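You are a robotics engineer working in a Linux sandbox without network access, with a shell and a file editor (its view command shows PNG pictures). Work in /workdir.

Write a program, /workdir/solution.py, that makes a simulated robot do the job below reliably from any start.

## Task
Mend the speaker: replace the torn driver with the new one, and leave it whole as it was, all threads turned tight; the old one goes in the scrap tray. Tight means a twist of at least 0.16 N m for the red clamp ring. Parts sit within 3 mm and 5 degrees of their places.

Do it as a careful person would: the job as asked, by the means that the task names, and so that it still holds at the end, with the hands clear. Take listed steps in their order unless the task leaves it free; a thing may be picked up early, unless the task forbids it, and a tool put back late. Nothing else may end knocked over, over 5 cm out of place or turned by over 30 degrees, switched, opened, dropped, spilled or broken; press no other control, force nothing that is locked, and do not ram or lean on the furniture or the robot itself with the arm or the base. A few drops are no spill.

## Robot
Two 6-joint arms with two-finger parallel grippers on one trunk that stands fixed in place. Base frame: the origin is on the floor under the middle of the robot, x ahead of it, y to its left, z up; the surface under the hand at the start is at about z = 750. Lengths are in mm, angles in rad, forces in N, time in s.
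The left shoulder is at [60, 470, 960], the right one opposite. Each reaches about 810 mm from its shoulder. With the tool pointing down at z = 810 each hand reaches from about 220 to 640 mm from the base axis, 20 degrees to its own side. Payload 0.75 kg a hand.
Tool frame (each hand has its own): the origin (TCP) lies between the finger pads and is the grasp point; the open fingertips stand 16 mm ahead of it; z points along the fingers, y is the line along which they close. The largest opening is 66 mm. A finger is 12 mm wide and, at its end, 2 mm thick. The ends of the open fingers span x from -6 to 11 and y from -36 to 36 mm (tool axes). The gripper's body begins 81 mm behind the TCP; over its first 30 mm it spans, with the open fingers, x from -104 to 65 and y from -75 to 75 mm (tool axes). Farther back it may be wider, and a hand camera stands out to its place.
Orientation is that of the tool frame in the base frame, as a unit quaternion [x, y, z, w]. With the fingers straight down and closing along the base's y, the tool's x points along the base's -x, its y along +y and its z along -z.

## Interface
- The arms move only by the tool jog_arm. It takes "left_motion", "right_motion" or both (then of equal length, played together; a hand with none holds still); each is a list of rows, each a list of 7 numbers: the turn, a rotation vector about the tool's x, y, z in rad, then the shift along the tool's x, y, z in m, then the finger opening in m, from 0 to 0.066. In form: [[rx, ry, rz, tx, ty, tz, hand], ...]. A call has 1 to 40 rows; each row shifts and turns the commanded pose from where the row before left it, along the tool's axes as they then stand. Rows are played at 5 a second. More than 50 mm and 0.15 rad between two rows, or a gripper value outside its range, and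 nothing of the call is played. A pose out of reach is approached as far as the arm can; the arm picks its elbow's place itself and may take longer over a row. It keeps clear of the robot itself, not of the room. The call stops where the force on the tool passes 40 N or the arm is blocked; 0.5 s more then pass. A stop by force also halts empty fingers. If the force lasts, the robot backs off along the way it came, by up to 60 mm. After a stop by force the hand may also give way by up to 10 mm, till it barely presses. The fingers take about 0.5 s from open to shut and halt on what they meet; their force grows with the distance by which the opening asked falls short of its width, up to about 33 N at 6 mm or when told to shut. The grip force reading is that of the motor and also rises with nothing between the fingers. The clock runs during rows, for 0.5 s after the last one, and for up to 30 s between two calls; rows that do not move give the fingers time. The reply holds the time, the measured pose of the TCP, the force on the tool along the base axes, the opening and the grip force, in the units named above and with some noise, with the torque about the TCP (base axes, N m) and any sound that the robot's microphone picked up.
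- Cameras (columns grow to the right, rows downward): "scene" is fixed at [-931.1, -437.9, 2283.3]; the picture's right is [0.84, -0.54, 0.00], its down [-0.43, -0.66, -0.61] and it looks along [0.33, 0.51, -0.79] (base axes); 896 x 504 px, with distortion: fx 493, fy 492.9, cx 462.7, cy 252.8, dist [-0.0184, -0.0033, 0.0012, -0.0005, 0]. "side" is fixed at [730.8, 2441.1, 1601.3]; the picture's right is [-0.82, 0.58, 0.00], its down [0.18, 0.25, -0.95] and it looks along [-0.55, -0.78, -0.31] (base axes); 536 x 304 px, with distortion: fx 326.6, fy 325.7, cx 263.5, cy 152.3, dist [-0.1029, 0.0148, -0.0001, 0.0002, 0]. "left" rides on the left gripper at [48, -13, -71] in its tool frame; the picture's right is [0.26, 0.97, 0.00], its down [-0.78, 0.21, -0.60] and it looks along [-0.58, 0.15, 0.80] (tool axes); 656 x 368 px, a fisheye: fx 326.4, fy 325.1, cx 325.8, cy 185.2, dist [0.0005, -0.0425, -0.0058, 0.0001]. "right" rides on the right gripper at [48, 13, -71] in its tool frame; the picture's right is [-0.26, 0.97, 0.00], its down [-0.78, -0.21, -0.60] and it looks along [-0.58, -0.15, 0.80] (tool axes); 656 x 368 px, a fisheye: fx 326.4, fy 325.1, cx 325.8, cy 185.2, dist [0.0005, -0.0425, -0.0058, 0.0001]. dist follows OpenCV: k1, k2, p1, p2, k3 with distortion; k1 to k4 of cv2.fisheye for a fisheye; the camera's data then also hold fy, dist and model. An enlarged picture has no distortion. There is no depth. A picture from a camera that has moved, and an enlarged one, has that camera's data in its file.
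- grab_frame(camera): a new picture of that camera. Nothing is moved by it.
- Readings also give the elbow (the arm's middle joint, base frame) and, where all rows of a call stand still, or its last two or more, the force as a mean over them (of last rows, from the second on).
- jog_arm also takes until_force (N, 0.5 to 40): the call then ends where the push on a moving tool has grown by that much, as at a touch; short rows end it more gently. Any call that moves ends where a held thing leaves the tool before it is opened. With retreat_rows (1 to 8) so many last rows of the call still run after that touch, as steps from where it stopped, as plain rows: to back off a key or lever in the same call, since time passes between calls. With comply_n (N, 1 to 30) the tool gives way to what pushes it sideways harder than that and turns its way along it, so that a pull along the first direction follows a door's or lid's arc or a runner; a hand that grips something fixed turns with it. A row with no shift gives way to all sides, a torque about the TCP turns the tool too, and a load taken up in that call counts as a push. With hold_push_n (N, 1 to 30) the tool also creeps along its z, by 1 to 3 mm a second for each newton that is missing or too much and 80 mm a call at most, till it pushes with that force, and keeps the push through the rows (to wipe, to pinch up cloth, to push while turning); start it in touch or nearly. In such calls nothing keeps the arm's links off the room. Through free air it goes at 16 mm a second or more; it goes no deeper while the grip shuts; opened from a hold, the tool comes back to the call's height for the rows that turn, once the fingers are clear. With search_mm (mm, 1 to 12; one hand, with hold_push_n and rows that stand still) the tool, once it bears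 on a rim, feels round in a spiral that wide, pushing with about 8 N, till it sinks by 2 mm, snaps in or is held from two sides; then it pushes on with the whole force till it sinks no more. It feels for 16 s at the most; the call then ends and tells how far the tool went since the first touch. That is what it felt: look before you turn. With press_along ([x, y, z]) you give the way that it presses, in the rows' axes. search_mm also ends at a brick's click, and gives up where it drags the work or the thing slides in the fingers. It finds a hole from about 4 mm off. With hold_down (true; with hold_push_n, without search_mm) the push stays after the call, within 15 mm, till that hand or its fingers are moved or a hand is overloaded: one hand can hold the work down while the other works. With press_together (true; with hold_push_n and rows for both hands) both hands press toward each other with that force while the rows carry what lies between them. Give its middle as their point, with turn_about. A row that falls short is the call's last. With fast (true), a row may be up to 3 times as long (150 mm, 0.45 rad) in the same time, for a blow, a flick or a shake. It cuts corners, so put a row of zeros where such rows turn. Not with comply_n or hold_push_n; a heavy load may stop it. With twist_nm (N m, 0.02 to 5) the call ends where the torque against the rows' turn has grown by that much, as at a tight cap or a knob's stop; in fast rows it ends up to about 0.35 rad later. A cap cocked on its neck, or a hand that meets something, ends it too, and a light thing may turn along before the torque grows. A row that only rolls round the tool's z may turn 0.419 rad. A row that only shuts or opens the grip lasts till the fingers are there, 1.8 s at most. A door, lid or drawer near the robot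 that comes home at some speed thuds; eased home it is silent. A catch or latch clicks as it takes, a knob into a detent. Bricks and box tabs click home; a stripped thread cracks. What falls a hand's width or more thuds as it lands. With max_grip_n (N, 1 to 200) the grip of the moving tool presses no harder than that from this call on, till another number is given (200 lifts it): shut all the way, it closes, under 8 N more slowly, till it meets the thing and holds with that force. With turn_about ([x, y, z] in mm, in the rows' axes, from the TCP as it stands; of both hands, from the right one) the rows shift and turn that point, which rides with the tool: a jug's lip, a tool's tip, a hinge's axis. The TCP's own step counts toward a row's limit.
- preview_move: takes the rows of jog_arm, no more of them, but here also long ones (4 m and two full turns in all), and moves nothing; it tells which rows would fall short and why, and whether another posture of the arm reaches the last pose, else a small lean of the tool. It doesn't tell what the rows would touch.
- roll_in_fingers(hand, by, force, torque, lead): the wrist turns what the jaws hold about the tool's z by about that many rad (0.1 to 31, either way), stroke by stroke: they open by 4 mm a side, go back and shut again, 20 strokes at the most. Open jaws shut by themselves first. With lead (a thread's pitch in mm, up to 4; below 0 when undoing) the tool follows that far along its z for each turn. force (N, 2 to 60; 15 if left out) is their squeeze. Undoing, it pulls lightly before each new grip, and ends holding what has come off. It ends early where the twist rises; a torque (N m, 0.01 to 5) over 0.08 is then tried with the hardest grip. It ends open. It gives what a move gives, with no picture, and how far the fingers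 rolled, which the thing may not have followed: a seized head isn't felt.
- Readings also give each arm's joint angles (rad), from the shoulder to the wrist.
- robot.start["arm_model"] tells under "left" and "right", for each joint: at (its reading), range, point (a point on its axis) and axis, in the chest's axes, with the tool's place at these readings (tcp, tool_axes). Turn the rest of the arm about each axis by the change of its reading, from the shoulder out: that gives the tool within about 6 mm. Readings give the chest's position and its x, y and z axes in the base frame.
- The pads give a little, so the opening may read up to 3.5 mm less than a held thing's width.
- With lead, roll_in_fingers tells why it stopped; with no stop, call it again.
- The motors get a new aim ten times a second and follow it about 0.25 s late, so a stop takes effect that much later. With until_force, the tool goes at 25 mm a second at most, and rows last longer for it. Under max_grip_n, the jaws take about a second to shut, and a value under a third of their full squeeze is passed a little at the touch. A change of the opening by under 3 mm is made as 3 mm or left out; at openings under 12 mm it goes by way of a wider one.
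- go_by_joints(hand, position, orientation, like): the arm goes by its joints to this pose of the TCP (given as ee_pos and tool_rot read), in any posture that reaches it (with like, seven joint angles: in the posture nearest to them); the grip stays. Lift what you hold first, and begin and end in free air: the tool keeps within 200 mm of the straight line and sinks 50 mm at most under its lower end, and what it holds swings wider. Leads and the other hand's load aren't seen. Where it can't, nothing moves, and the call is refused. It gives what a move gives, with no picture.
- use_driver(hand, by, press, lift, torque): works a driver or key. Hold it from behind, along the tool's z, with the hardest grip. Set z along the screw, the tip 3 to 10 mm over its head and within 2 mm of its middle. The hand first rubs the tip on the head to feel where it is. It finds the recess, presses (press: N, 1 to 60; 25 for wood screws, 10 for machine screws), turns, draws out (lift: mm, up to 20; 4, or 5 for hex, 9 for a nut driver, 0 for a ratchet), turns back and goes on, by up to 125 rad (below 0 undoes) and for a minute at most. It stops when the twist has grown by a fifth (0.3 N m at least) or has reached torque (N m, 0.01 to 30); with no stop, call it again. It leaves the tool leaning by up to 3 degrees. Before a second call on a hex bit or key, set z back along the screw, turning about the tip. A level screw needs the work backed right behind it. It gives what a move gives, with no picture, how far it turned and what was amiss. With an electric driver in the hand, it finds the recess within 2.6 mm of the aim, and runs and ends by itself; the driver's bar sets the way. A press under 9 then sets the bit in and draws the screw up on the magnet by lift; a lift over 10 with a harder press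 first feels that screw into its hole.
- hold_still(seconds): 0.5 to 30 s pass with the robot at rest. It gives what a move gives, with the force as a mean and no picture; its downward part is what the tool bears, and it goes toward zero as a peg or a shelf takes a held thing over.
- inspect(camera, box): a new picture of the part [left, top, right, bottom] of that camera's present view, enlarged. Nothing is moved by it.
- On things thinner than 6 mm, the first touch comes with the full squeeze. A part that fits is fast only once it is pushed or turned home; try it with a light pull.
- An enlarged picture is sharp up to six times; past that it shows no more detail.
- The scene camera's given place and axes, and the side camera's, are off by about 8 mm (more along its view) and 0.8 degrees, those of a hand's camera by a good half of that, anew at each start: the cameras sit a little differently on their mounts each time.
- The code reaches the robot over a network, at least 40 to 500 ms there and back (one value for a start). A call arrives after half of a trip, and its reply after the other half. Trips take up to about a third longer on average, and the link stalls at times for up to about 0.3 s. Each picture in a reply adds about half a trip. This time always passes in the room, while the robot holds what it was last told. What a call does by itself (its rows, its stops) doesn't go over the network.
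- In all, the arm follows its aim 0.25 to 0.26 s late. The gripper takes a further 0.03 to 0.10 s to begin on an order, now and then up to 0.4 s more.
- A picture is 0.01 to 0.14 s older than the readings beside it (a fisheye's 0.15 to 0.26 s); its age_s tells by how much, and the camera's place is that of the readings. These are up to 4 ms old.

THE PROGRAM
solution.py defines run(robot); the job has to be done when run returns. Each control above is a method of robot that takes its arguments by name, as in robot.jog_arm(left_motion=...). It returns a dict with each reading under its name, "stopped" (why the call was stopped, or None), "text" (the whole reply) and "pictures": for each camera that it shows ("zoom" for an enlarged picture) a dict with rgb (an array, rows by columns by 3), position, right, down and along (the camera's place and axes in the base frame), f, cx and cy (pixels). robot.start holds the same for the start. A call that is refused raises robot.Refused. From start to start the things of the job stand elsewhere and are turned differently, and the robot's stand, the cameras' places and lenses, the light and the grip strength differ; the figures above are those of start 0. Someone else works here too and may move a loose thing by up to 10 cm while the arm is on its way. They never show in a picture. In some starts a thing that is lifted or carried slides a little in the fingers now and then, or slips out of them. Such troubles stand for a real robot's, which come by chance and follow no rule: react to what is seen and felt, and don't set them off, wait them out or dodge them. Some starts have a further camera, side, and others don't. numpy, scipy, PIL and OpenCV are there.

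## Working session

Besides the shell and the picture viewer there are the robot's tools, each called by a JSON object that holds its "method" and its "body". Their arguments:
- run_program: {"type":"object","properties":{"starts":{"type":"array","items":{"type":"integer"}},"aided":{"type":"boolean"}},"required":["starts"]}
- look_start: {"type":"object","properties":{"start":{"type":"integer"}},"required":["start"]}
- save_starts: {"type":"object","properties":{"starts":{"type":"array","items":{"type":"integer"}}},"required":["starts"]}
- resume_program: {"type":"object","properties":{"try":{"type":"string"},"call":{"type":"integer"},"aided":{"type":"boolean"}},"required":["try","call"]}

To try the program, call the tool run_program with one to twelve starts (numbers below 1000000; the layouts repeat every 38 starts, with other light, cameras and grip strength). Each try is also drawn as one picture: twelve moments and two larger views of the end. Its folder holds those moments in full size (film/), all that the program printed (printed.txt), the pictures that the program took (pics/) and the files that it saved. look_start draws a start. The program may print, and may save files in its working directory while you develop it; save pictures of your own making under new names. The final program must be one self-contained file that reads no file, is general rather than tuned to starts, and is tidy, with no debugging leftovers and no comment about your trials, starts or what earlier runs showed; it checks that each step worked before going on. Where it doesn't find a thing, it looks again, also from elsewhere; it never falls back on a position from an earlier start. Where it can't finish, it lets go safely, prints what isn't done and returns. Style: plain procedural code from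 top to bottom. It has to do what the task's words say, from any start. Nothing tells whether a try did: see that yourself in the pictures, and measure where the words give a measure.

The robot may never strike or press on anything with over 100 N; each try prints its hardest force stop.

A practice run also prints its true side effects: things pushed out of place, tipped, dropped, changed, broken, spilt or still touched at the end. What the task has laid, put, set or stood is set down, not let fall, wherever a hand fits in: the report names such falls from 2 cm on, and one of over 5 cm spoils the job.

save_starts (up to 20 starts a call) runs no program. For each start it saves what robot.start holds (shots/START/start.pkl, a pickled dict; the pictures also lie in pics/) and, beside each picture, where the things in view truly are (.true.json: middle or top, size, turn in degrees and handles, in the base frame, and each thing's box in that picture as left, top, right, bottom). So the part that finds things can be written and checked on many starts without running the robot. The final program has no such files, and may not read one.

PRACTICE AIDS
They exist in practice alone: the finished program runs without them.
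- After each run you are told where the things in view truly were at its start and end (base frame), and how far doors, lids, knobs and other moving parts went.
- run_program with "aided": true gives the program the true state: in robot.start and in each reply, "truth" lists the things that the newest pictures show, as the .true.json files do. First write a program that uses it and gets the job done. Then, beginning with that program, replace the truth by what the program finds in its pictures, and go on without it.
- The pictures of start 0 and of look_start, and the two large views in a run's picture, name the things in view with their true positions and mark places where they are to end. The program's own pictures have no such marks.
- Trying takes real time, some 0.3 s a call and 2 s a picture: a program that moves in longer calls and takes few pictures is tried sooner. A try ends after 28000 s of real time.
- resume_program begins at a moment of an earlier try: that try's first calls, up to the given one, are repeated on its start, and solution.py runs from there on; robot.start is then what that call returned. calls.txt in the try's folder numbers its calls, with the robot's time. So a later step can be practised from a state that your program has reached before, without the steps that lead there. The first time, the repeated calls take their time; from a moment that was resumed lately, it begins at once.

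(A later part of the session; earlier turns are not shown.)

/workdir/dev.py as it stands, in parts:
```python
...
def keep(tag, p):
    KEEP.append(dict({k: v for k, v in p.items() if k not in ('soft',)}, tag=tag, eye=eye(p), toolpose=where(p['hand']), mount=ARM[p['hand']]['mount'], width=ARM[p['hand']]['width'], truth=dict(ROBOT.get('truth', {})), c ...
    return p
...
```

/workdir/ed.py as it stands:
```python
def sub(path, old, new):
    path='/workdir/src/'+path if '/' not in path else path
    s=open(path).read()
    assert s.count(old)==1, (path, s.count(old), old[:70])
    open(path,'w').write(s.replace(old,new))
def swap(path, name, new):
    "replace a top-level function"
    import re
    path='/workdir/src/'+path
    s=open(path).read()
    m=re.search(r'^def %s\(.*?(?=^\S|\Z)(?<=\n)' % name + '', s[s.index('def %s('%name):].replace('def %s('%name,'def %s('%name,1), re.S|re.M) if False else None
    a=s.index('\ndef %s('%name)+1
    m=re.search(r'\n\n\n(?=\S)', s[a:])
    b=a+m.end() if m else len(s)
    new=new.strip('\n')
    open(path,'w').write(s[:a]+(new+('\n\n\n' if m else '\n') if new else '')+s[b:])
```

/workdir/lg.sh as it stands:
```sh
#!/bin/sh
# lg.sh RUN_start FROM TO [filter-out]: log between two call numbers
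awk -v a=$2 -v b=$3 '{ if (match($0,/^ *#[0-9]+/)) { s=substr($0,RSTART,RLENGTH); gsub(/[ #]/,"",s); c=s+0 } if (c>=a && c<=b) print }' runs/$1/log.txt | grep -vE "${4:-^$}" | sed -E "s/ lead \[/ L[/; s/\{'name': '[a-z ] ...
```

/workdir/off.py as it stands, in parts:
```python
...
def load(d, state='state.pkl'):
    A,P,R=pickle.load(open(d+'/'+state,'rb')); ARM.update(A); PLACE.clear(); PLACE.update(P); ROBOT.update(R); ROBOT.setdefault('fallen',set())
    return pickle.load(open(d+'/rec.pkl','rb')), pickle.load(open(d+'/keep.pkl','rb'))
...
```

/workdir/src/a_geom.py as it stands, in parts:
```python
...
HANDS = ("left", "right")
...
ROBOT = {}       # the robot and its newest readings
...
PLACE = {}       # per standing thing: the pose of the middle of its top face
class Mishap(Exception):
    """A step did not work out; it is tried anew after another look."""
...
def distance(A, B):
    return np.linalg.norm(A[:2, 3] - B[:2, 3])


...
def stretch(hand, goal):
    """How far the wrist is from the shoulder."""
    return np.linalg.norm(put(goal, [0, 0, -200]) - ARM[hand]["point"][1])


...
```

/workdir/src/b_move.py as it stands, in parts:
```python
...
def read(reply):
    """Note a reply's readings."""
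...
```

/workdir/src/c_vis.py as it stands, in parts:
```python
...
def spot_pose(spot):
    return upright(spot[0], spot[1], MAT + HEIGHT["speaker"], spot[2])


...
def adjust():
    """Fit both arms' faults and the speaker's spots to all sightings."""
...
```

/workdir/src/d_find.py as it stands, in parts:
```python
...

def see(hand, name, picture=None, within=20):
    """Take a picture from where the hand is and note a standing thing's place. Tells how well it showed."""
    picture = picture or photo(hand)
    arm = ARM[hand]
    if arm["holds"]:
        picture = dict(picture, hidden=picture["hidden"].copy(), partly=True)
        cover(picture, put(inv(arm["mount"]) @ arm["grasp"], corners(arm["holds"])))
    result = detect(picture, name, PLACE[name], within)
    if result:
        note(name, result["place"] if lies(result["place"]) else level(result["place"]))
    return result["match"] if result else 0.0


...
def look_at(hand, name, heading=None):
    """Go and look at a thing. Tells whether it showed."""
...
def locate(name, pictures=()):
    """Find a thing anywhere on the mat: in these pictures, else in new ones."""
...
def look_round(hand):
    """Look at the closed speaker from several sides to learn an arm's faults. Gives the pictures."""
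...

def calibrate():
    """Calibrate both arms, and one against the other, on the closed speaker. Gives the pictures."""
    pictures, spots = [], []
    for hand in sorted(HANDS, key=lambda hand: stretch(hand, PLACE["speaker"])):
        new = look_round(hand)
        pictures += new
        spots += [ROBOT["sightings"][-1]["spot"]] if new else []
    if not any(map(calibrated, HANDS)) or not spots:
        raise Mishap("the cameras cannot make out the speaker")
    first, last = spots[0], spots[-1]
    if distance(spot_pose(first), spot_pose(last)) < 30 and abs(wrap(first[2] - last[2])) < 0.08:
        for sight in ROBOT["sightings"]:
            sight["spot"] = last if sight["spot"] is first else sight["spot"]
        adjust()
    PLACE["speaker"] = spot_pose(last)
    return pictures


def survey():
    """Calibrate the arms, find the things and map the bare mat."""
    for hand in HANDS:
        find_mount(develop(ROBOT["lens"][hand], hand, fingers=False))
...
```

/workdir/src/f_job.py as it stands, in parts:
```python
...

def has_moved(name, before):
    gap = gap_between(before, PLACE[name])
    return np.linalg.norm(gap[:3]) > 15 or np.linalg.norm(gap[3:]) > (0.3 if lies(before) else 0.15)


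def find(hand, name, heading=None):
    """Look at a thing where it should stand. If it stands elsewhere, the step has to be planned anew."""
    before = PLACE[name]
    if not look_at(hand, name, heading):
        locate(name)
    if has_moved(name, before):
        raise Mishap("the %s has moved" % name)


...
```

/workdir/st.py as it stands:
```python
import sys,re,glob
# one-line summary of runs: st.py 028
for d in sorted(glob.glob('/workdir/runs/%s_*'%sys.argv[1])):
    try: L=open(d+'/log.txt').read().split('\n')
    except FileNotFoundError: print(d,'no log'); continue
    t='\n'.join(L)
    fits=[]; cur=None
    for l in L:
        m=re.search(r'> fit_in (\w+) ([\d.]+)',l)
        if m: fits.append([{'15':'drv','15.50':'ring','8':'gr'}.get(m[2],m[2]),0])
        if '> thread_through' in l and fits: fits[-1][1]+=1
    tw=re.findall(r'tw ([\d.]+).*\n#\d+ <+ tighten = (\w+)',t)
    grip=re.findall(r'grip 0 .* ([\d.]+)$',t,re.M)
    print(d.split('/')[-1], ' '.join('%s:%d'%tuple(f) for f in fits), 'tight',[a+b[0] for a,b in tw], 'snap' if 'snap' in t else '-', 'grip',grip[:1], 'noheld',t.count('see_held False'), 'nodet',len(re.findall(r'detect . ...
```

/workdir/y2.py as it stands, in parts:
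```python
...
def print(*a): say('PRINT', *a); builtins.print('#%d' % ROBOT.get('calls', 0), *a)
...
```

{"method": "run_program", "body": {"starts": [16,25,26,27,28,29,30,31,32,33,34,35], "aided": true}}

```text
start 16: the program ran to its end; ended at 831 s after 434 calls; force stops 0; side effects: none; picture: runs/036_start16/film.png
truly, at the start (base frame, mm): black speaker housing middle [355.0, -15.0, 777.0], turned -121.0 degrees; new driver middle [358.0, 199.0, 769.0], turned 62.0 degrees; grey speaker grille middle [355.0, -15.0, 800.0], turned -121.0 degrees; scrap top [408.0, -222.0, 761.0], turned -89.0 degrees; scrap tray middle [408.0, -222.0, 768.0], turned -89.0 degrees; teal kit board middle [433.0, -11.0, 758.0], turned -89.0 degrees; leaflet middle [725.0, -7.0, 883.0], turned -88.0 degrees
truly, at the end (base frame, mm): black speaker housing middle [353.0, -15.0, 777.0], turned -120.0 degrees; grey speaker grille middle [353.0, -15.0, 800.0], turned -120.0 degrees; torn driver middle [408.0, -220.0, 773.0], turned -128.0 degrees; scrap top [408.0, -221.0, 761.0], turned -89.0 degrees; scrap tray middle [408.0, -221.0, 768.0], turned -89.0 degrees; teal kit board middle [433.0, -11.0, 758.0], turned -89.0 degrees; yellow cloth middle [704.0, 422.0, 772.0], its own corners [[594.0, 391.0, 751.0], [717.0, 386.0, 751.0], [748.0, 503.0, 751.0], [675.0, 368.0, 772.0]], 18% lying open
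#78 Once more: the speaker is not within reach of both hands
#434 The speaker is mended.

start 25: the program ran to its end; ended at 856 s after 443 calls; force stops 0; side effects: none; picture: runs/036_start25/film.png
truly, at the start (base frame, mm): black speaker housing middle [454.0, -31.0, 777.0], turned -38.0 degrees; new driver middle [329.0, 174.0, 769.0], turned -27.0 degrees; grey speaker grille middle [454.0, -31.0, 800.0], turned -38.0 degrees; scrap top [400.0, -274.0, 761.0], turned -90.0 degrees; teal kit board middle [431.0, -64.0, 758.0], turned -90.0 degrees; scrap tray middle [400.0, -274.0, 768.0], turned -90.0 degrees; leaflet middle [713.0, -59.0, 883.0], turned -89.0 degrees
truly, at the end (base frame, mm): black speaker housing middle [460.0, -35.0, 777.0], turned -38.0 degrees; grey speaker grille middle [460.0, -35.0, 800.0], turned -38.0 degrees; torn driver middle [400.0, -273.0, 773.0], turned -57.0 degrees; scrap top [400.0, -274.0, 761.0], turned -90.0 degrees; scrap tray middle [400.0, -274.0, 768.0], turned -90.0 degrees; teal kit board middle [431.0, -64.0, 758.0], turned -90.0 degrees; yellow cloth middle [704.0, 372.0, 772.0], its own corners [[594.0, 341.0, 751.0], [718.0, 335.0, 751.0], [748.0, 452.0, 751.0], [675.0, 318.0, 772.0]], 18% lying open
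#333 Once more: the ring slipped out of the fingers
#443 The speaker is mended.

start 26: the program ran to its end; ended at 833 s after 425 calls; force stops 0; side effects: none; picture: runs/036_start26/film.png
truly, at the start (base frame, mm): black speaker housing middle [524.0, 143.0, 777.0], turned -126.0 degrees; new driver middle [367.0, 177.0, 769.0], turned -177.0 degrees; grey speaker grille middle [524.0, 143.0, 800.0], turned -126.0 degrees; scrap top [418.0, -215.0, 761.0], turned -90.0 degrees; teal kit board middle [448.0, -5.0, 758.0], turned -90.0 degrees; scrap tray middle [418.0, -215.0, 768.0], turned -90.0 degrees; leaflet middle [740.0, -7.0, 883.0], turned -88.0 degrees
truly, at the end (base frame, mm): black speaker housing middle [523.0, 141.0, 777.0], turned -126.0 degrees; grey speaker grille middle [523.0, 141.0, 800.0], turned -126.0 degrees; scrap top [418.0, -215.0, 761.0], turned -90.0 degrees; scrap tray middle [418.0, -215.0, 768.0], turned -90.0 degrees; teal kit board middle [448.0, -5.0, 758.0], turned -90.0 degrees; yellow cloth middle [704.0, 422.0, 772.0], its own corners [[594.0, 391.0, 751.0], [718.0, 385.0, 751.0], [748.0, 502.0, 751.0], [675.0, 368.0, 772.0]], 18% lying open
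#208 Once more: the old driver is not where it was
#217 Once more: the old driver has moved
#425 The speaker is mended.

start 27: the program ran to its end; ended at 864 s after 443 calls; force stops 0; side effects: none; picture: runs/036_start27/film.png
truly, at the start (base frame, mm): black speaker housing middle [488.0, 190.0, 777.0], turned -72.0 degrees; new driver middle [370.0, 89.0, 769.0], turned 85.0 degrees; grey speaker grille middle [488.0, 190.0, 800.0], turned -72.0 degrees; scrap top [409.0, -223.0, 761.0], turned -90.0 degrees; teal kit board middle [438.0, -13.0, 758.0], turned -90.0 degrees; scrap tray middle [409.0, -223.0, 768.0], turned -90.0 degrees; yellow cloth middle [704.0, 422.0, 772.0], its own corners [[594.0, 391.0, 751.0], [717.0, 386.0, 751.0], [748.0, 503.0, 751.0], [675.0, 368.0, 772.0]], 18% lying open; leaflet middle [721.0, -12.0, 883.0], turned -89.0 degrees
truly, at the end (base frame, mm): black speaker housing middle [488.0, 190.0, 777.0], turned -72.0 degrees; new driver middle [481.0, 212.0, 794.0], turned 73.0 degrees; grey speaker grille middle [488.0, 190.0, 800.0], turned -72.0 degrees; torn driver middle [410.0, -221.0, 773.0], turned -92.0 degrees; scrap top [409.0, -223.0, 761.0], turned -90.0 degrees; scrap tray middle [409.0, -223.0, 768.0], turned -90.0 degrees; teal kit board middle [438.0, -13.0, 758.0], turned -90.0 degrees; yellow cloth middle [704.0, 422.0, 772.0], its own corners [[594.0, 391.0, 751.0], [717.0, 386.0, 751.0], [748.0, 503.0, 751.0], [675.0, 368.0, 772.0]], 18% lying open
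#127 Once more: something lies where the grille was to stand
#443 The speaker is mended.

start 28: the program ran to its end; ended at 815 s after 337 calls; force stops 0; side effects: none; picture: runs/036_start28/film.png
truly, at the start (base frame, mm): black speaker housing middle [412.0, 12.0, 777.0], turned -72.0 degrees; new driver middle [359.0, 176.0, 769.0], turned 60.0 degrees; grey speaker grille middle [412.0, 12.0, 800.0], turned -72.0 degrees; scrap top [418.0, -265.0, 761.0], turned -90.0 degrees; teal kit board middle [448.0, -55.0, 758.0], turned -90.0 degrees; scrap tray middle [418.0, -265.0, 768.0], turned -90.0 degrees
truly, at the end (base frame, mm): black speaker housing middle [394.0, -92.0, 777.0], turned -82.0 degrees; new driver middle [359.0, 176.0, 769.0], turned 60.0 degrees; grey speaker grille middle [394.0, -92.0, 800.0], turned -82.0 degrees; scrap top [418.0, -265.0, 761.0], turned -90.0 degrees; scrap tray middle [418.0, -265.0, 768.0], turned -90.0 degrees; teal kit board middle [448.0, -55.0, 758.0], turned -90.0 degrees; yellow cloth middle [704.0, 372.0, 772.0], its own corners [[594.0, 341.0, 751.0], [718.0, 336.0, 751.0], [748.0, 453.0, 751.0], [675.0, 318.0, 772.0]], 18% lying open
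#96 Once more: the fingers came down on something
#120 Once more: the fingers came down on something
#145 Once more: the fingers came down on something
#175 Once more: the fingers came down on something
#200 Once more: the fingers came down on something
#225 Once more: the fingers came down on something
#252 Once more: the fingers came down on something
#278 Once more: the fingers came down on something
#302 Once more: the fingers came down on something
#327 Once more: the fingers came down on something
#327 Stopped: ten attempts have failed. Not done: take the grille off, take the clamp ring off, put the torn driver in the scrap tray, put the new driver in, screw the clamp ring tight, press the grille on, put the speaker back, clear the hands.

start 29: the program ran to its end; ended at 861 s after 404 calls; force stops 0; side effects: none; picture: runs/036_start29/film.png
truly, at the start (base frame, mm): black speaker housing middle [512.0, 94.0, 777.0], turned -116.0 degrees; new driver middle [320.0, 36.0, 769.0], turned 84.0 degrees; grey speaker grille middle [512.0, 94.0, 800.0], turned -116.0 degrees; scrap top [407.0, -210.0, 761.0], turned -90.0 degrees; scrap tray middle [407.0, -210.0, 768.0], turned -90.0 degrees; teal kit board middle [435.0, 0.0, 758.0], turned -90.0 degrees; leaflet middle [740.0, -16.0, 883.0], turned -89.0 degrees
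truly, at the end (base frame, mm): black speaker housing middle [513.0, 94.0, 777.0], turned -116.0 degrees; new driver middle [522.0, 114.0, 794.0], turned 78.0 degrees; grey speaker grille middle [513.0, 94.0, 800.0], turned -116.0 degrees; torn driver middle [408.0, -209.0, 773.0], turned -132.0 degrees; scrap top [407.0, -210.0, 761.0], turned -90.0 degrees; scrap tray middle [407.0, -210.0, 768.0], turned -90.0 degrees; teal kit board middle [435.0, 0.0, 758.0], turned -90.0 degrees; yellow cloth middle [704.0, 422.0, 772.0], its own corners [[594.0, 391.0, 751.0], [717.0, 386.0, 751.0], [748.0, 503.0, 751.0], [675.0, 368.0, 772.0]], 18% lying open
#404 The speaker is mended.

start 30: the program ran to its end; ended at 653 s after 256 calls; force stops 0; side effects: none; picture: runs/036_start30/film.png
truly, at the start (base frame, mm): black speaker housing middle [471.0, -95.0, 777.0], turned -99.0 degrees; new driver middle [329.0, 41.0, 769.0], turned -79.0 degrees; grey speaker grille middle [471.0, -95.0, 800.0], turned -99.0 degrees; scrap top [410.0, -226.0, 761.0], turned -90.0 degrees; teal kit board middle [441.0, -16.0, 758.0], turned -90.0 degrees; scrap tray middle [410.0, -226.0, 768.0], turned -90.0 degrees; leaflet middle [733.0, -12.0, 883.0], turned -92.0 degrees
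truly, at the end (base frame, mm): black speaker housing middle [366.0, -81.0, 777.0], turned -82.0 degrees; new driver middle [329.0, 41.0, 769.0], turned -79.0 degrees; red clamp ring middle [321.0, -189.0, 766.0], turned -86.0 degrees; grey speaker grille middle [468.0, -82.0, 770.0], turned -82.0 degrees; torn driver middle [341.0, -160.0, 774.0], turned 10.0 degrees; scrap top [410.0, -226.0, 761.0], turned -90.0 degrees; scrap tray middle [410.0, -226.0, 768.0], turned -90.0 degrees; teal kit board middle [441.0, -16.0, 758.0], turned -90.0 degrees; yellow cloth middle [704.0, 422.0, 772.0], its own corners [[594.0, 391.0, 751.0], [717.0, 386.0, 751.0], [748.0, 503.0, 751.0], [675.0, 368.0, 772.0]], 18% lying open
#202 Once more: the old driver slipped out of the fingers
#251 Stopped: the old driver is nowhere to be seen. Not done: put the torn driver in the scrap tray, put the new driver in, screw the clamp ring tight, press the grille on, put the speaker back, clear the hands.

start 31: the program ran to its end; ended at 928 s after 453 calls; force stops 0; side effects: none; picture: runs/036_start31/film.png
truly, at the start (base frame, mm): black speaker housing middle [406.0, 28.0, 777.0], turned -101.0 degrees; new driver middle [363.0, 201.0, 769.0], turned 105.0 degrees; grey speaker grille middle [406.0, 28.0, 800.0], turned -101.0 degrees; scrap top [418.0, -215.0, 761.0], turned -90.0 degrees; scrap tray middle [418.0, -215.0, 768.0], turned -90.0 degrees; teal kit board middle [448.0, -5.0, 758.0], turned -90.0 degrees
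truly, at the end (base frame, mm): black speaker housing middle [366.0, 55.0, 777.0], turned -91.0 degrees; new driver middle [367.0, 76.0, 794.0], turned 95.0 degrees; red clamp ring middle [459.0, 162.0, 766.0], turned -111.0 degrees; grey speaker grille middle [465.0, 64.0, 770.0], turned -91.0 degrees; torn driver middle [420.0, -213.0, 773.0], turned -113.0 degrees; scrap top [418.0, -215.0, 761.0], turned -90.0 degrees; scrap tray middle [418.0, -215.0, 768.0], turned -90.0 degrees; teal kit board middle [448.0, -5.0, 758.0], turned -90.0 degrees; yellow cloth middle [704.0, 422.0, 772.0], its own corners [[594.0, 391.0, 751.0], [717.0, 386.0, 751.0], [748.0, 503.0, 751.0], [675.0, 368.0, 772.0]], 18% lying open
#200 Once more: the old driver slipped out of the fingers
#236 Once more: the old driver is not where it was
#245 Once more: the old driver has moved
#317 Once more: the ring slipped out of the fingers
#336 Once more: no hand can bring the ring to its place
#350 Once more: no hand can bring the ring to its place
#364 Once more: no hand can bring the ring to its place
#378 Once more: no hand can bring the ring to its place
#392 Once more: no hand can bring the ring to its place
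#406 Once more: no hand can bring the ring to its place
#420 Once more: no hand can bring the ring to its place
#434 Once more: no hand can bring the ring to its place
#448 Once more: no hand can bring the ring to its place
#448 Stopped: ten attempts have failed. Not done: screw the clamp ring tight, press the grille on, put the speaker back, clear the hands.

start 32: the program ran to its end; ended at 808 s after 420 calls; force stops 0; side effects: none; picture: runs/036_start32/film.png
truly, at the start (base frame, mm): black speaker housing middle [485.0, 57.0, 777.0], turned -59.0 degrees; new driver middle [467.0, 180.0, 769.0], turned -164.0 degrees; grey speaker grille middle [485.0, 57.0, 800.0], turned -59.0 degrees; scrap top [408.0, -214.0, 761.0], turned -90.0 degrees; teal kit board middle [438.0, -4.0, 758.0], turned -90.0 degrees; scrap tray middle [408.0, -214.0, 768.0], turned -90.0 degrees
truly, at the end (base frame, mm): black speaker housing middle [481.0, 58.0, 777.0], turned -58.0 degrees; grey speaker grille middle [481.0, 58.0, 800.0], turned -59.0 degrees; torn driver middle [409.0, -213.0, 773.0], turned -128.0 degrees; scrap top [408.0, -214.0, 761.0], turned -90.0 degrees; scrap tray middle [408.0, -214.0, 768.0], turned -90.0 degrees; teal kit board middle [438.0, -4.0, 758.0], turned -90.0 degrees; yellow cloth middle [704.0, 422.0, 772.0], its own corners [[594.0, 391.0, 751.0], [717.0, 386.0, 751.0], [748.0, 503.0, 751.0], [675.0, 368.0, 772.0]], 18% lying open
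#420 The speaker is mended.

start 33: the program ran to its end; ended at 684 s after 376 calls; force stops 0; side effects: none; picture: runs/036_start33/film.png
truly, at the start (base frame, mm): black speaker housing middle [405.0, -137.0, 777.0], turned -116.0 degrees; new driver middle [317.0, 13.0, 769.0], turned -79.0 degrees; grey speaker grille middle [405.0, -137.0, 800.0], turned -116.0 degrees; scrap top [408.0, -306.0, 761.0], turned -90.0 degrees; scrap tray middle [408.0, -306.0, 768.0], turned -90.0 degrees; teal kit board middle [438.0, -96.0, 758.0], turned -90.0 degrees; leaflet middle [741.0, -113.0, 883.0], turned -88.0 degrees
truly, at the end (base frame, mm): black speaker housing middle [404.0, -137.0, 777.0], turned -117.0 degrees; grey speaker grille middle [404.0, -137.0, 800.0], turned -117.0 degrees; torn driver middle [410.0, -306.0, 773.0], turned -102.0 degrees; scrap top [409.0, -306.0, 761.0], turned -90.0 degrees; scrap tray middle [409.0, -306.0, 768.0], turned -90.0 degrees; teal kit board middle [438.0, -96.0, 758.0], turned -90.0 degrees; yellow cloth middle [704.0, 322.0, 772.0], its own corners [[594.0, 291.0, 751.0], [718.0, 285.0, 751.0], [748.0, 402.0, 751.0], [675.0, 268.0, 772.0]], 18% lying open
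#376 The speaker is mended.

start 34: the program ran to its end; ended at 983 s after 429 calls; force stops 0; side effects: none; picture: runs/036_start34/film.png
truly, at the start (base frame, mm): black speaker housing middle [523.0, 91.0, 777.0], turned -70.0 degrees; new driver middle [429.0, 204.0, 769.0], turned 135.0 degrees; grey speaker grille middle [523.0, 91.0, 800.0], turned -70.0 degrees; scrap top [418.0, -215.0, 761.0], turned -90.0 degrees; teal kit board middle [448.0, -5.0, 758.0], turned -90.0 degrees; scrap tray middle [418.0, -215.0, 768.0], turned -90.0 degrees; leaflet middle [743.0, -18.0, 883.0], turned -89.0 degrees
truly, at the end (base frame, mm): black speaker housing middle [367.0, 67.0, 777.0], turned -85.0 degrees; new driver middle [404.0, 137.0, 773.0], turned 179.0 degrees; red clamp ring middle [453.0, 90.0, 766.0], turned -99.0 degrees; grey speaker grille middle [347.0, 210.0, 770.0], turned -87.0 degrees; torn driver middle [418.0, -213.0, 773.0], turned -117.0 degrees; scrap top [419.0, -215.0, 761.0], turned -90.0 degrees; scrap tray middle [419.0, -215.0, 768.0], turned -90.0 degrees; teal kit board middle [448.0, -5.0, 758.0], turned -90.0 degrees; yellow cloth middle [704.0, 422.0, 772.0], its own corners [[594.0, 391.0, 751.0], [718.0, 385.0, 751.0], [748.0, 502.0, 751.0], [675.0, 368.0, 772.0]], 18% lying open
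#187 Once more: the old driver has moved
#243 Once more: the housing has moved
#266 Once more: the new driver slipped out of the fingers
#304 Once more: the new driver is not where it was
#321 Once more: no hand can bring the new driver to its place
#338 Once more: no hand can bring the new driver to its place
#355 Once more: no hand can bring the new driver to its place
#374 Once more: no hand can bring the new driver to its place
#393 Once more: no hand can bring the new driver to its place
#410 Once more: no hand can bring the new driver to its place
#424 Once more: the new driver is not where it was
#424 Stopped: ten attempts have failed. Not done: put the new driver in, screw the clamp ring tight, press the grille on, put the speaker back, clear the hands.

start 35: the program ran to its end; ended at 824 s after 382 calls; force stops 0; side effects: none; picture: runs/036_start35/film.png
truly, at the start (base frame, mm): black speaker housing middle [398.0, -58.0, 777.0], turned -52.0 degrees; new driver middle [335.0, 180.0, 769.0], turned 21.0 degrees; grey speaker grille middle [398.0, -58.0, 800.0], turned -52.0 degrees; scrap top [418.0, -215.0, 761.0], turned -90.0 degrees; teal kit board middle [448.0, -5.0, 758.0], turned -90.0 degrees; scrap tray middle [418.0, -215.0, 768.0], turned -90.0 degrees; leaflet middle [747.0, -13.0, 883.0], turned -90.0 degrees
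truly, at the end (base frame, mm): black speaker housing middle [396.0, -59.0, 777.0], turned -51.0 degrees; new driver middle [382.0, -42.0, 794.0], turned 36.0 degrees; red clamp ring middle [382.0, -42.0, 800.0], turned -81.0 degrees; grey speaker grille middle [396.0, -59.0, 800.0], turned -51.0 degrees; torn driver middle [418.0, -213.0, 773.0], turned -106.0 degrees; scrap top [418.0, -215.0, 761.0], turned -90.0 degrees; scrap tray middle [418.0, -215.0, 768.0], turned -90.0 degrees; teal kit board middle [448.0, -5.0, 758.0], turned -90.0 degrees; yellow cloth middle [704.0, 422.0, 772.0], its own corners [[594.0, 391.0, 751.0], [718.0, 385.0, 751.0], [748.0, 502.0, 751.0], [675.0, 368.0, 772.0]], 18% lying open
#382 The speaker is mended.
```

```bash
cd /workdir; timeout 120 python3 st.py 036 | cut -c1-100; W=190 ./lg.sh 036_start28 76 97 'jog_arm None|detect' | tail -16;  W=190 ./lg.sh 036_start28 112 120 'jog_arm None|detect'; python3 - <<'E'
import pickle
K=pickle.load(open('/workdir/runs/036_start28/keep.pkl','rb')); print([(i,p['call'],p['hand'][0]) for i,p in enumerate(K) if 78<=p['call']<=121])
E
```

```text
036_start16 drv:1 ring:1 gr:1 tight ['0.37T'] snap grip ['33.2'] noheld 1 nodet 13
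036_start25 drv:1 ring:1 gr:1 tight ['0.36T'] snap grip ['33.5'] noheld 2 nodet 12
036_start26 drv:1 ring:1 gr:1 tight ['0.39T'] snap grip ['33.4'] noheld 2 nodet 11
036_start27 drv:1 ring:1 gr:2 tight ['0.35T'] snap grip ['33.1'] noheld 2 nodet 8
036_start28  tight [] - grip ['32.6'] noheld 1 nodet 23
036_start29 drv:1 ring:1 gr:1 tight ['0.35T'] snap grip ['32.8'] noheld 2 nodet 9
036_start30  tight [] - grip ['33.0'] noheld 0 nodet 29
036_start31 drv:1 ring:0 tight [] - grip ['28.2'] noheld 2 nodet 11
036_start32 drv:1 ring:1 gr:1 tight ['0.39T'] snap grip ['31.5'] noheld 4 nodet 12
036_start33 drv:1 ring:1 gr:1 tight ['0.42T'] snap grip ['32.7'] noheld 0 nodet 11
036_start34 drv:0 tight [] - grip ['33.0'] noheld 1 nodet 38
036_start35 drv:1 ring:1 gr:1 tight ['0.38T'] snap grip ['32.8'] noheld 1 nodet 11
#81 <<< calibrate = ({},{},{},{})
#81 t203 >>> find left speaker
 see speaker 1.0 true [389.0, -86.0, 800.0] top [787.0, 813.0] yaw -81.0 tilt 0 | err [16.91 9.62] -0.1
#85 moved l [395. -2.6 856.8] err [0.73 0.09 0.29] [-0.08 -0.2 -0.04] L[ 4 -5 -16 -6 -4 8] F [-6.0, 8.1, 4.8] T [-0.04, 0.19, -0.27] w 66.0 0.0
 see speaker 0.97 true [389.0, -86.0, 800.0] top [787.0, 813.0] yaw -81.0 tilt 0 | err [17.14 8.25] -0.1
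#87 moved l [404.6 -55.8 834.2] err [ 1.88 0.23 -0.05] [ 0.04 -0.15 0.03] L[ 6 -8 -12 -4 -5 8] F [-6.9, 10.3, 5.0] T [-0.07, 0.23, -0.2] w 66.0 0.1
#88 settled l [403.5 -55.9 834.1] err [ 0.82 0.11 -0.2 ] [ 0.11 0.08 -0.15] L[ 2 -27 -8 0 9 6] F [0.6, -0.3, -0.9] T [-0.03, -0.16, 0.28] w 66.0 0.0
#89 moved l [402. -56.7 786. ] err [-0.72 -0.71 -0.23] [-0.12 0.01 -0.13] L[ 4 -8 -14 -7 -6 9] F [-5.4, 6.3, 4.8] T [-0.05, 0.17, -0.31] w 66.0 0.0
#91 settled l [403.2 -56.1 786.1] err [ 0.46 -0.17 -0.19] [-0.14 -0.04 -0.05] L[ 2 -28 -8 -8 -3 12] F [-0.7, 1.5, -0.8] T [-0.12, 0.15, -0.13] w 66.0 0.1
#92 grip 0 l [403.3 -56.6 786.5] L[ 2 -28 -7 -10 -3 16] F [-1.2, 1.2, -0.8] T [0.11, -0.1, 0.06] w 59.5 32.7
 see speaker 0.0 true [390.0, -86.0, 800.0] top [787.0, 813.0] yaw -82.0 tilt 0 | err [16.14 8.25] 0.9
#95 moved r [408.9 -89.1 834.3] err [ 0.97 -0.07 -0.45] [-0.22 -0.14 -0.35] L[ 0 -2 -14 10 1 -10] F [-7.5, -6.3, 2.4] T [0.0, 0.19, 0.22] w 66.0 0.1
#95 settled r [408.9 -89.1 834.3] err [ 0.97 -0.07 -0.45] [-0.22 -0.14 -0.35] L[ 0 -2 -14 10 1 -10] F [-7.5, -6.3, 2.4] T [0.0, 0.19, 0.22] w 66.0 0.1
#96 moved r [412. -83.6 832.1] err [ 4.05 5.39 17.33] [ 1.66 0.35 -1.71] L[ -3 25 4 -13 -8 -36] F [-6.7, -4.2, 17.9] T [0.04, 0.66, 0.06] w 66.0 0.0
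PRINT Once more: the fingers came down on something
#96 t235 > clear_hands
#112 moved l [402.2 -56.3 833.7] err [-1.25 0.23 -0.37] [ 0.08 -0.26 0.16] L[ 0 1 -24 -8 4 13] F [-7.9, 10.1, 4.1] T [-0.06, 0.29, -0.25] w 66.0 0.0
#113 settled l [402.3 -56.6 833.6] err [-1.09 -0.05 -0.51] [ 0.07 -0.04 0.46] L[ 2 -23 -9 3 -9 3] F [0.0, 1.0, -0.6] T [-0.03, 0.12, -0.1] w 66.0 0.0
#114 moved l [404.6 -56.6 785.4] err [ 1.2 -0.09 -0.68] [-0.02 -0.14 0.31] L[ -3 -3 -18 2 1 -1] F [-7.0, 8.2, 6.3] T [-0.05, 0.13, -0.29] w 66.0 0.1
#115 settled l [403.6 -56.5 785.1] err [ 0.19 0.01 -1. ] [ 0.04 0.09 -0.1 ] L[ -3 -23 -8 9 9 -12] F [-1.8, 0.1, -0.3] T [0.08, -0.16, 0.27] w 66.0 0.0
#116 grip 0 l [403.7 -56.2 785.4] L[ -1 -23 -8 6 4 2] F [-1.0, -0.2, -0.5] T [0.18, -0.15, 0.13] w 59.5 33.3
 see speaker 0.0 true [390.0, -86.0, 800.0] top [787.0, 813.0] yaw -82.0 tilt 0 | err [16.78 7.7 ] 0.8
#119 moved r [408.8 -89.6 834.3] err [ 0.31 -0.04 -0.26] [ 0.03 -0.32 0.15] L[ 3 -3 -13 6 -2 -3] F [-7.3, -6.4, 4.6] T [-0.01, 0.23, 0.28] w 66.0 0.1
#119 settled r [408.8 -89.6 834.3] err [ 0.31 -0.04 -0.26] [ 0.03 -0.32 0.15] L[ 3 -3 -13 6 -2 -3] F [-7.3, -6.4, 4.6] T [-0.01, 0.23, 0.28] w 66.0 0.1
#120 moved r [413. -84.3 832. ] err [ 4.49 5.25 17.42] [ 1.81 0.25 -1.84] L[ 0 24 4 -20 -7 -30] F [-5.9, -4.8, 17.8] T [0.0, 0.59, -0.04] w 66.0 0.1
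PRINT Once more: the fingers came down on something
#120 t294 > clear_hands
[(29, 79, 'l'), (30, 81, 'l'), (31, 83, 'l'), (32, 86, 'l'), (33, 94, 'r'), (34, 108, 'l'), (35, 111, 'l'), (36, 118, 'r')]
```

```bash
cd /workdir && W=130 ./lg.sh 036_start28 0 81 'jog_arm None|settled|moved [lr]|see_held|grip' | grep -v "^ detect \(new\|tray\)" | sed 's/ detect speaker//' | cut -c1-125
```

```text
#0 t0 > survey
mount 1.0
mount 0.94
#0 t0 >> anchor right
#2 t8 >> anchor left
#16 t28 >> locate speaker ({},{},{},{})
 pic 5 None 
 pic 5 None 
 pic 5 1.00 0.76 [403.0 8.7 816.0 y-72] 
 pic 5 None 
 pic 5 None 
 pic 5 0.89 1.00 [429.0 14.4 801.7 y-71] 
#16 t28 >> calibrate
 pic 6 1.00 1.00 [408.1 20.4 808.3 y-71] moved [-9.45 8.55 -4.7 ]
 pic 7 1.00 0.91 [429.1 23.1 814.6 y-72] moved [-0.06 -0.09 1.6 ]
 pic 8 0.99 1.00 [429.1 21.9 811.7 y-72] moved [-1.56 -0.87 -1.33]
 pic 9 1.00 1.00 [427.9 22.0 812.7 y-72] moved [ 0.13 -0.26 -0.28]
 pic 10 1.00 1.00 [427.9 21.8 812.8 y-72] moved [ 0.18 0.17 -0.21]
 pic 11 0.97 1.00 [421.3 24.9 813.3 y-71] moved [-4.55 -5.14 0.3 ]
 pic 12 0.93 1.00 [391.0 23.9 813.2 y-73] moved [-1.69 0.35 0.17]
 pic 13 1.00 0.96 [390.1 23.8 812.5 y-71] moved [ 0.04 0.55 -0.48]
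 pic 14 0.95 0.91 [390.3 23.1 813.2 y-71] moved [ 0.87 -0.18 0.25]
 pic 15 0.89 0.87 [390.3 23.9 813.1 y-72] moved [-0.33 -0.21 0.13]
#38 << calibrate = ({},{},{},{})
#38 t96 >> locate new driver ({},{},{},{})
#38 t96 >> locate tray ({},{},{},{})
CHECKPOINT 38
#38 t96 > remove_grille
#38 t96 >> pull_grille
#38 t96 >>> work_spot speaker
#38 <<< work_spot = [370.0 -76.0 813.0 y-80]
#38 t96 >>> bring speaker [370.0 -76.0 813.0 y-80]
#38 t96 >>>> next_leg speaker [370.0 -76.0 813.0 y-80] (0.00,0.30,0.60)
#38 <<<< next_leg = ((right,(3.14,0.30,0),[370.0 -76.0 813.0 y-80]),True)
#38 t96 >>>> reach_for right speaker (3.14,0.30,0)
#38 t96 >>>>> find right speaker 1.89
 pic 16 0.97 1.00 [390.8 23.9 813.0 y-72] moved [-0.16 0.13 0.04]
 see speaker 0.96 true [412.0, 12.0, 800.0] top [787.0, 813.0] yaw -72.0 tilt 0 | err [-21.2 11.89] 0.1
 pic 17 0.95 0.73 [390.7 23.9 813.0 y-72] moved [-0.02 -0.08 -0.03]
 see speaker 0.94 true [412.0, 12.0, 800.0] top [787.0, 813.0] yaw -72.0 tilt 0 | err [-21.28 11.88] 0.2
#49 t125 >>>> set_down right [370.0 -76.0 813.0 y-80]
#49 t125 >>>>> carry right [370.0 -76.0 813.0 y-80]
#54 t138 >>>>> let_go right
#57 t144 >>>> find right speaker
 pic 20 1.00 1.00 [370.4 -74.7 812.9 y-81] moved [-0.43 -0.13 -0.39]
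 see speaker 1.0 true [389.0, -86.0, 800.0] top [787.0, 813.0] yaw -81.0 tilt 0 | err [-18.64 11.34] 0.3
#60 t149 >>> calibrate
 pic 21 1.00 1.00 [369.9 -75.2 812.7 y-81] moved [ 0.45 -0.56 -0.25]
 pic 22 1.00 1.00 [370.1 -75.1 812.8 y-81] moved [-0.1 0.19 -0.2 ]
 pic 23 1.00 1.00 [370.1 -74.8 813.3 y-81] moved [-0.23 0.25 0.29]
 pic 24 1.00 1.00 [370.4 -75.1 813.1 y-81] moved [0.35 0.48 0.12]
 pic 25 0.99 0.81 [370.1 -75.1 813.0 y-81] moved [ 0.04 -0.05 0.03]
 pic 26 1.00 1.00 [406.9 -76.3 813.1 y-81] moved [ 7.04 35.99 0.07]
 pic 27 1.00 1.00 [407.1 -76.5 813.5 y-81] moved [0.19 0.08 0.51]
 pic 28 1.00 1.00 [406.3 -76.4 812.5 y-81] moved [-0.06 -0.35 -0.45]
 pic 29 1.00 1.00 [406.3 -76.2 812.9 y-81] moved [-0.15 -0.09 -0.07]
 pic 30 1.00 1.00 [406.5 -76.7 812.7 y-81] moved [ 0.29 0.02 -0.34]
#81 <<< calibrate = ({},{},{},{})
#81 t203 >>> find left speaker
 pic 31 1.00 1.00 [405.9 -76.4 812.5 y-81] moved [-0.13 -0.51 -0.49]
 see speaker 1.0 true [389.0, -86.0, 800.0] top [787.0, 813.0] yaw -81.0 tilt 0 | err [16.91 9.62] -0.1
```

```bash
cd /workdir && python3 - <<'E'
from ed import *
swap('d_find.py','calibrate','''def calibrate():
    """Calibrate both arms, and one against the other, on the closed speaker. Gives the pictures."""
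    pictures, spots = [], {}
    for hand in sorted(HANDS, key=lambda hand: stretch(hand, PLACE["speaker"])):
        new = look_round(hand)
        pictures += new
        spots.update({hand: ROBOT["sightings"][-1]["spot"]} if new else {})
    if not any(map(calibrated, HANDS)) or not spots:
        raise Mishap("the cameras cannot make out the speaker")
    hand, first, last = next(iter(spots)), *[list(spots.values())[k] for k in (0, -1)]
    PLACE["speaker"] = spot_pose(first)
    if has_moved("speaker", spot_pose(last)):   # either the arms are that far apart, or the speaker was moved meanwhile
        if not look_at(hand, "speaker") or distance(PLACE["speaker"], spot_pose(first)) > 8:
            locate("speaker")
            raise Mishap("the speaker has moved")
    for sight in ROBOT["sightings"]:
        sight["spot"] = last if sight["spot"] is first else sight["spot"]
    adjust()
    PLACE["speaker"] = spot_pose(last)
    return pictures
''')
s=open('src/f_job.py').read()
a=s.index('def has_moved'); b=s.index('def find(')
fn=s[a:b]; open('src/f_job.py','w').write(s[:a]+s[b:])
sub('d_find.py','def see(hand',fn+'def see(hand')
E
python3 hist.py 036_start30 195 212 housing torn ring | cut -c1-140; W=170 ./lg.sh 036_start30 196 212 'jog_arm None|settled' | cut -c1-150;  python3 hist.py 036_start34 262 322 housing new | cut -c1-140;  W=150 ./lg.sh 036_start34 262 322 'jog_arm None|settled|moved [lr]|None $|anchor|see '
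```

```text
49 #196 r housing [366, -81, 777] y-82.0 t0 | ring [321, -189, 766] y-86.0 t0 | driver [363, -59, 794] y-83.0 t0
50 #200 r housing [366, -81, 777] y-82.0 t0 | ring [321, -189, 766] y-86.0 t0 | driver [363, -59, 794] y-83.0 t0
51 #208 r housing [366, -81, 777] y-82.0 t0 | ring [321, -189, 766] y-86.0 t0 | driver [341, -160, 774] y10.0 t82
52 #212 l housing [366, -81, 777] y-82.0 t0 | ring [321, -189, 766] y-86.0 t0 | driver [341, -160, 774] y10.0 t82
#197 moved r [364.5 -54. 832.5] err [ 0.36 -0.1 -0.12] [-0.13 -0.17 0.13] L[ 2 -5 0 1 0 7] F [1.3, 2.1, 3.4] T [-0.22, 0.29, -0.02] w 54.0 0.1
#198 moved r [363.5 -53.4 817.1] err [-0.69 0.42 0.02] [ 0.07 0.25 -0.24] L[ 1 -5 2 -1 -2 5] F [1.6, 3.2, 4.2] T [-0.28, 0.12, 0.07] w 54.0 0.1
#199 grip 0 r [363.8 -53.9 816.8] L[ 3 -5 -1 -3 1 7] F [7.2, 8.3, 12.1] T [-0.33, 0.35, -0.01] w 34.6 32.5
 see_held True [2.86 0.05 9.36] tilt 0.4 [362.0 -56.1 807.4 y-81] 'centre': [363.0, -59.0, 794.0], 'yaw': -83.0, 'tilt': 0, 'foot_top_z': [782.0, 806.
#200 t426 >> carry right [411.3 -222.2 786.4 y-100]
#201 moved r [362.7 -55.1 837.1] err [-1.13 -1.16 -4.81] [-0.44 0.34 0.04] L[ 2 -48 -21 1 10 7] F [0.4, -0.5, -7.4] T [0.24, -0.19, 0.03] w 34.6 33.3
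 #202 jog_arm stopped in row 10 (right hand): the held thing left the tool; the commanded pose is now the measured one ['stopped in row 10 (right hand
PRINT Once more: the old driver slipped out of the fingers
#202 t432 > clear_hands
#204 moved r [ 387. -137.2 861.9] err [-1.27 -0.64 -3.06] [-0.38 0.38 -0.1 ] L[ 2 -46 -19 1 7 4] F [-0.4, -0.6, -6.9] T [0.17, -0.29, 0.04] w 0.0 25.0
#204 t436 >> anchor right
#206 t441 >> take_stock old driver
#206 t441 >>> look_for old driver
 detect old driver pic 51 None 
 see old driver 0.0 true [341.0, -160.0, 774.0] top [752.0, 796.0] yaw 10.0 tilt 82 | err [45.24 21.49] 79.3
#208 t445 >>>> locate old driver
#209 t456 >>>>> anchor left
 detect old driver pic 52 None 
 detect old driver pic 53 None 
 detect old driver pic 54 None 
 detect old driver pic 55 None 
 detect old driver pic 56 None 
 detect old driver pic 57 None 
 detect old driver pic 58 None 
 detect old driver pic 59 None 
 detect old driver pic 60 None 
 detect old driver pic 61 None 
 detect old driver pic 62 None 
 detect old driver pic 63 None 
 detect old driver pic 64 None 
 detect old driver pic 65 None 
 detect old driver pic 66 None 
 detect old driver pic 67 None 
 detect old driver pic 68 None 
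 detect old driver pic 69 None 
PRINT Stopped: the old driver is nowhere to be seen. Not done: put the torn driver in the scrap tray, put the new driver in, screw the clamp ring tigh
64 #264 l housing [367, 67, 777] y-85.0 t0 | driver [430, 204, 769] y135.0 t0
65 #272 l housing [367, 67, 777] y-85.0 t0 | driver [404, 137, 773] y179.0 t27
66 #274 l housing [367, 67, 777] y-85.0 t0 | driver [404, 137, 773] y179.0 t27
67 #276 l housing [367, 67, 777] y-85.0 t0 | driver [404, 137, 773] y179.0 t27
68 #278 l housing [367, 67, 777] y-85.0 t0 | driver [404, 137, 773] y179.0 t27
69 #282 r housing [367, 67, 777] y-85.0 t0 | driver [404, 137, 773] y179.0 t27
70 #284 r housing [367, 67, 777] y-85.0 t0 | driver [404, 137, 773] y179.0 t27
71 #286 r housing [367, 67, 777] y-85.0 t0 | driver [404, 137, 773] y179.0 t27
72 #289 l housing [367, 67, 777] y-85.0 t0 | driver [404, 137, 773] y179.0 t27
73 #291 l housing [367, 67, 777] y-85.0 t0 | driver [404, 137, 773] y179.0 t27
74 #293 l housing [367, 67, 777] y-85.0 t0 | driver [404, 137, 773] y179.0 t27
75 #295 l housing [367, 67, 777] y-85.0 t0 | driver [404, 137, 773] y179.0 t27
76 #297 l housing [367, 67, 777] y-85.0 t0 | driver [404, 137, 773] y179.0 t27
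77 #299 l housing [367, 67, 777] y-85.0 t0 | driver [404, 137, 773] y179.0 t27
78 #301 l housing [367, 67, 777] y-85.0 t0 | driver [404, 137, 773] y179.0 t27
79 #304 l housing [367, 67, 777] y-85.0 t0 | driver [404, 137, 773] y179.0 t27
80 #311 l housing [367, 67, 777] y-85.0 t0 | driver [404, 137, 773] y179.0 t27
81 #313 l housing [367, 67, 777] y-85.0 t0 | driver [404, 137, 773] y179.0 t27
82 #315 l housing [367, 67, 777] y-85.0 t0 | driver [404, 137, 773] y179.0 t27
83 #317 l housing [367, 67, 777] y-85.0 t0 | driver [404, 137, 773] y179.0 t27
84 #319 l housing [367, 67, 777] y-85.0 t0 | driver [404, 137, 773] y179.0 t27
85 #321 l housing [367, 67, 777] y-85.0 t0 | driver [404, 137, 773] y179.0 t27
#263 grip 0 l [432. 202.7 791. ] L[ 1 -22 -5 0 -12 5] F [-4.9, 2.2, 0.7] T [0.2, 0.23, -0.03] w 34.3 33.0
 see_held True [2.36 0.08 9.01] tilt 0.2 [430.1 204.1 782.0 y0] 'centre': [430.0, 204.0, 769.0], 'yaw': 135.0, 'tilt': 0, 'foot_top_z': [757.0, 781.0]
#264 t574 >> fit_in left 15 0
#264 t574 >>> carry left [364.7 89.8 807.5 y-16]
 #266 jog_arm stopped in row 13 (left hand): the held thing left the tool; the commanded pose is now the measured one ['stopped in row 13 (left hand):
PRINT Once more: the new driver slipped out of the fingers
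#266 t581 > clear_hands
#270 t590 >> take_stock new driver
#270 t590 >>> look_for new driver
#272 t595 >>>> locate new driver
 detect new driver pic 73 0.97 1.00 [409.1 135.9 776.9 y-13] moved [27.1 33.95 -4.05]
#293 t688 >>> look_for housing
 detect housing pic 75 0.99 1.00 [366.4 67.7 788.4 y-86] moved [ 0.15 0.04 -0.07]
#295 t696 > insert_new_driver
#295 t696 >> next_leg new driver [364.7 89.7 807.4 y-86] (0.00)
#295 << next_leg = ((left,(0.27,0.00,0),[364.7 89.7 807.4 y-67]),True)
#295 t696 >> find left housing -0.90
 detect housing pic 76 0.98 1.00 [366.2 67.7 788.6 y-86] moved [-0.02 -0.15 0.17]
#297 t698 >> reach_for left new driver (0.27,0.00,0)
#297 t698 >>> find left new driver 0.04
#299 t703 >>>> locate new driver
 detect new driver pic 78 0.63 1.00 [407.0 139.3 780.8 y-13] moved [-1.27 -0.73 -0.24]
PRINT Once more: the new driver is not where it was
#304 t716 > clear_hands
#306 grip 66 l [409. 139.2 821.8] L[ 1 -22 -4 1 -3 1] F [-4.4, 3.0, 0.3] T [0.08, 0.02, -0.03] w 66.0 0.0
#309 t727 > insert_new_driver
#309 t727 >> next_leg new driver [364.6 89.7 807.6 y-86] (0.00)
#309 t727 >> look_for housing
 detect housing pic 80 0.99 1.00 [366.5 67.6 788.8 y-86] moved [0.19 0.23 0.21]
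#311 t732 >> look_for grille
 detect grille pic 81 1.00 1.00 [348.0 210.4 782.4 y-88] moved [ 0.17 0.02 -0.5 ]
#313 t736 >> look_for ring
 detect ring pic 82 0.95 1.00 [452.8 90.1 776.7 y120] moved [ 0.14 -0.32 0.14]
#315 t740 >> look_for new driver
#317 t743 >>> locate new driver
 detect new driver pic 84 0.56 1.00 [405.7 139.8 781.2 y-13] moved [-1.22 0.14 0.17]
PRINT Once more: no hand can bring the new driver to its place
#321 t754 > clear_hands
```

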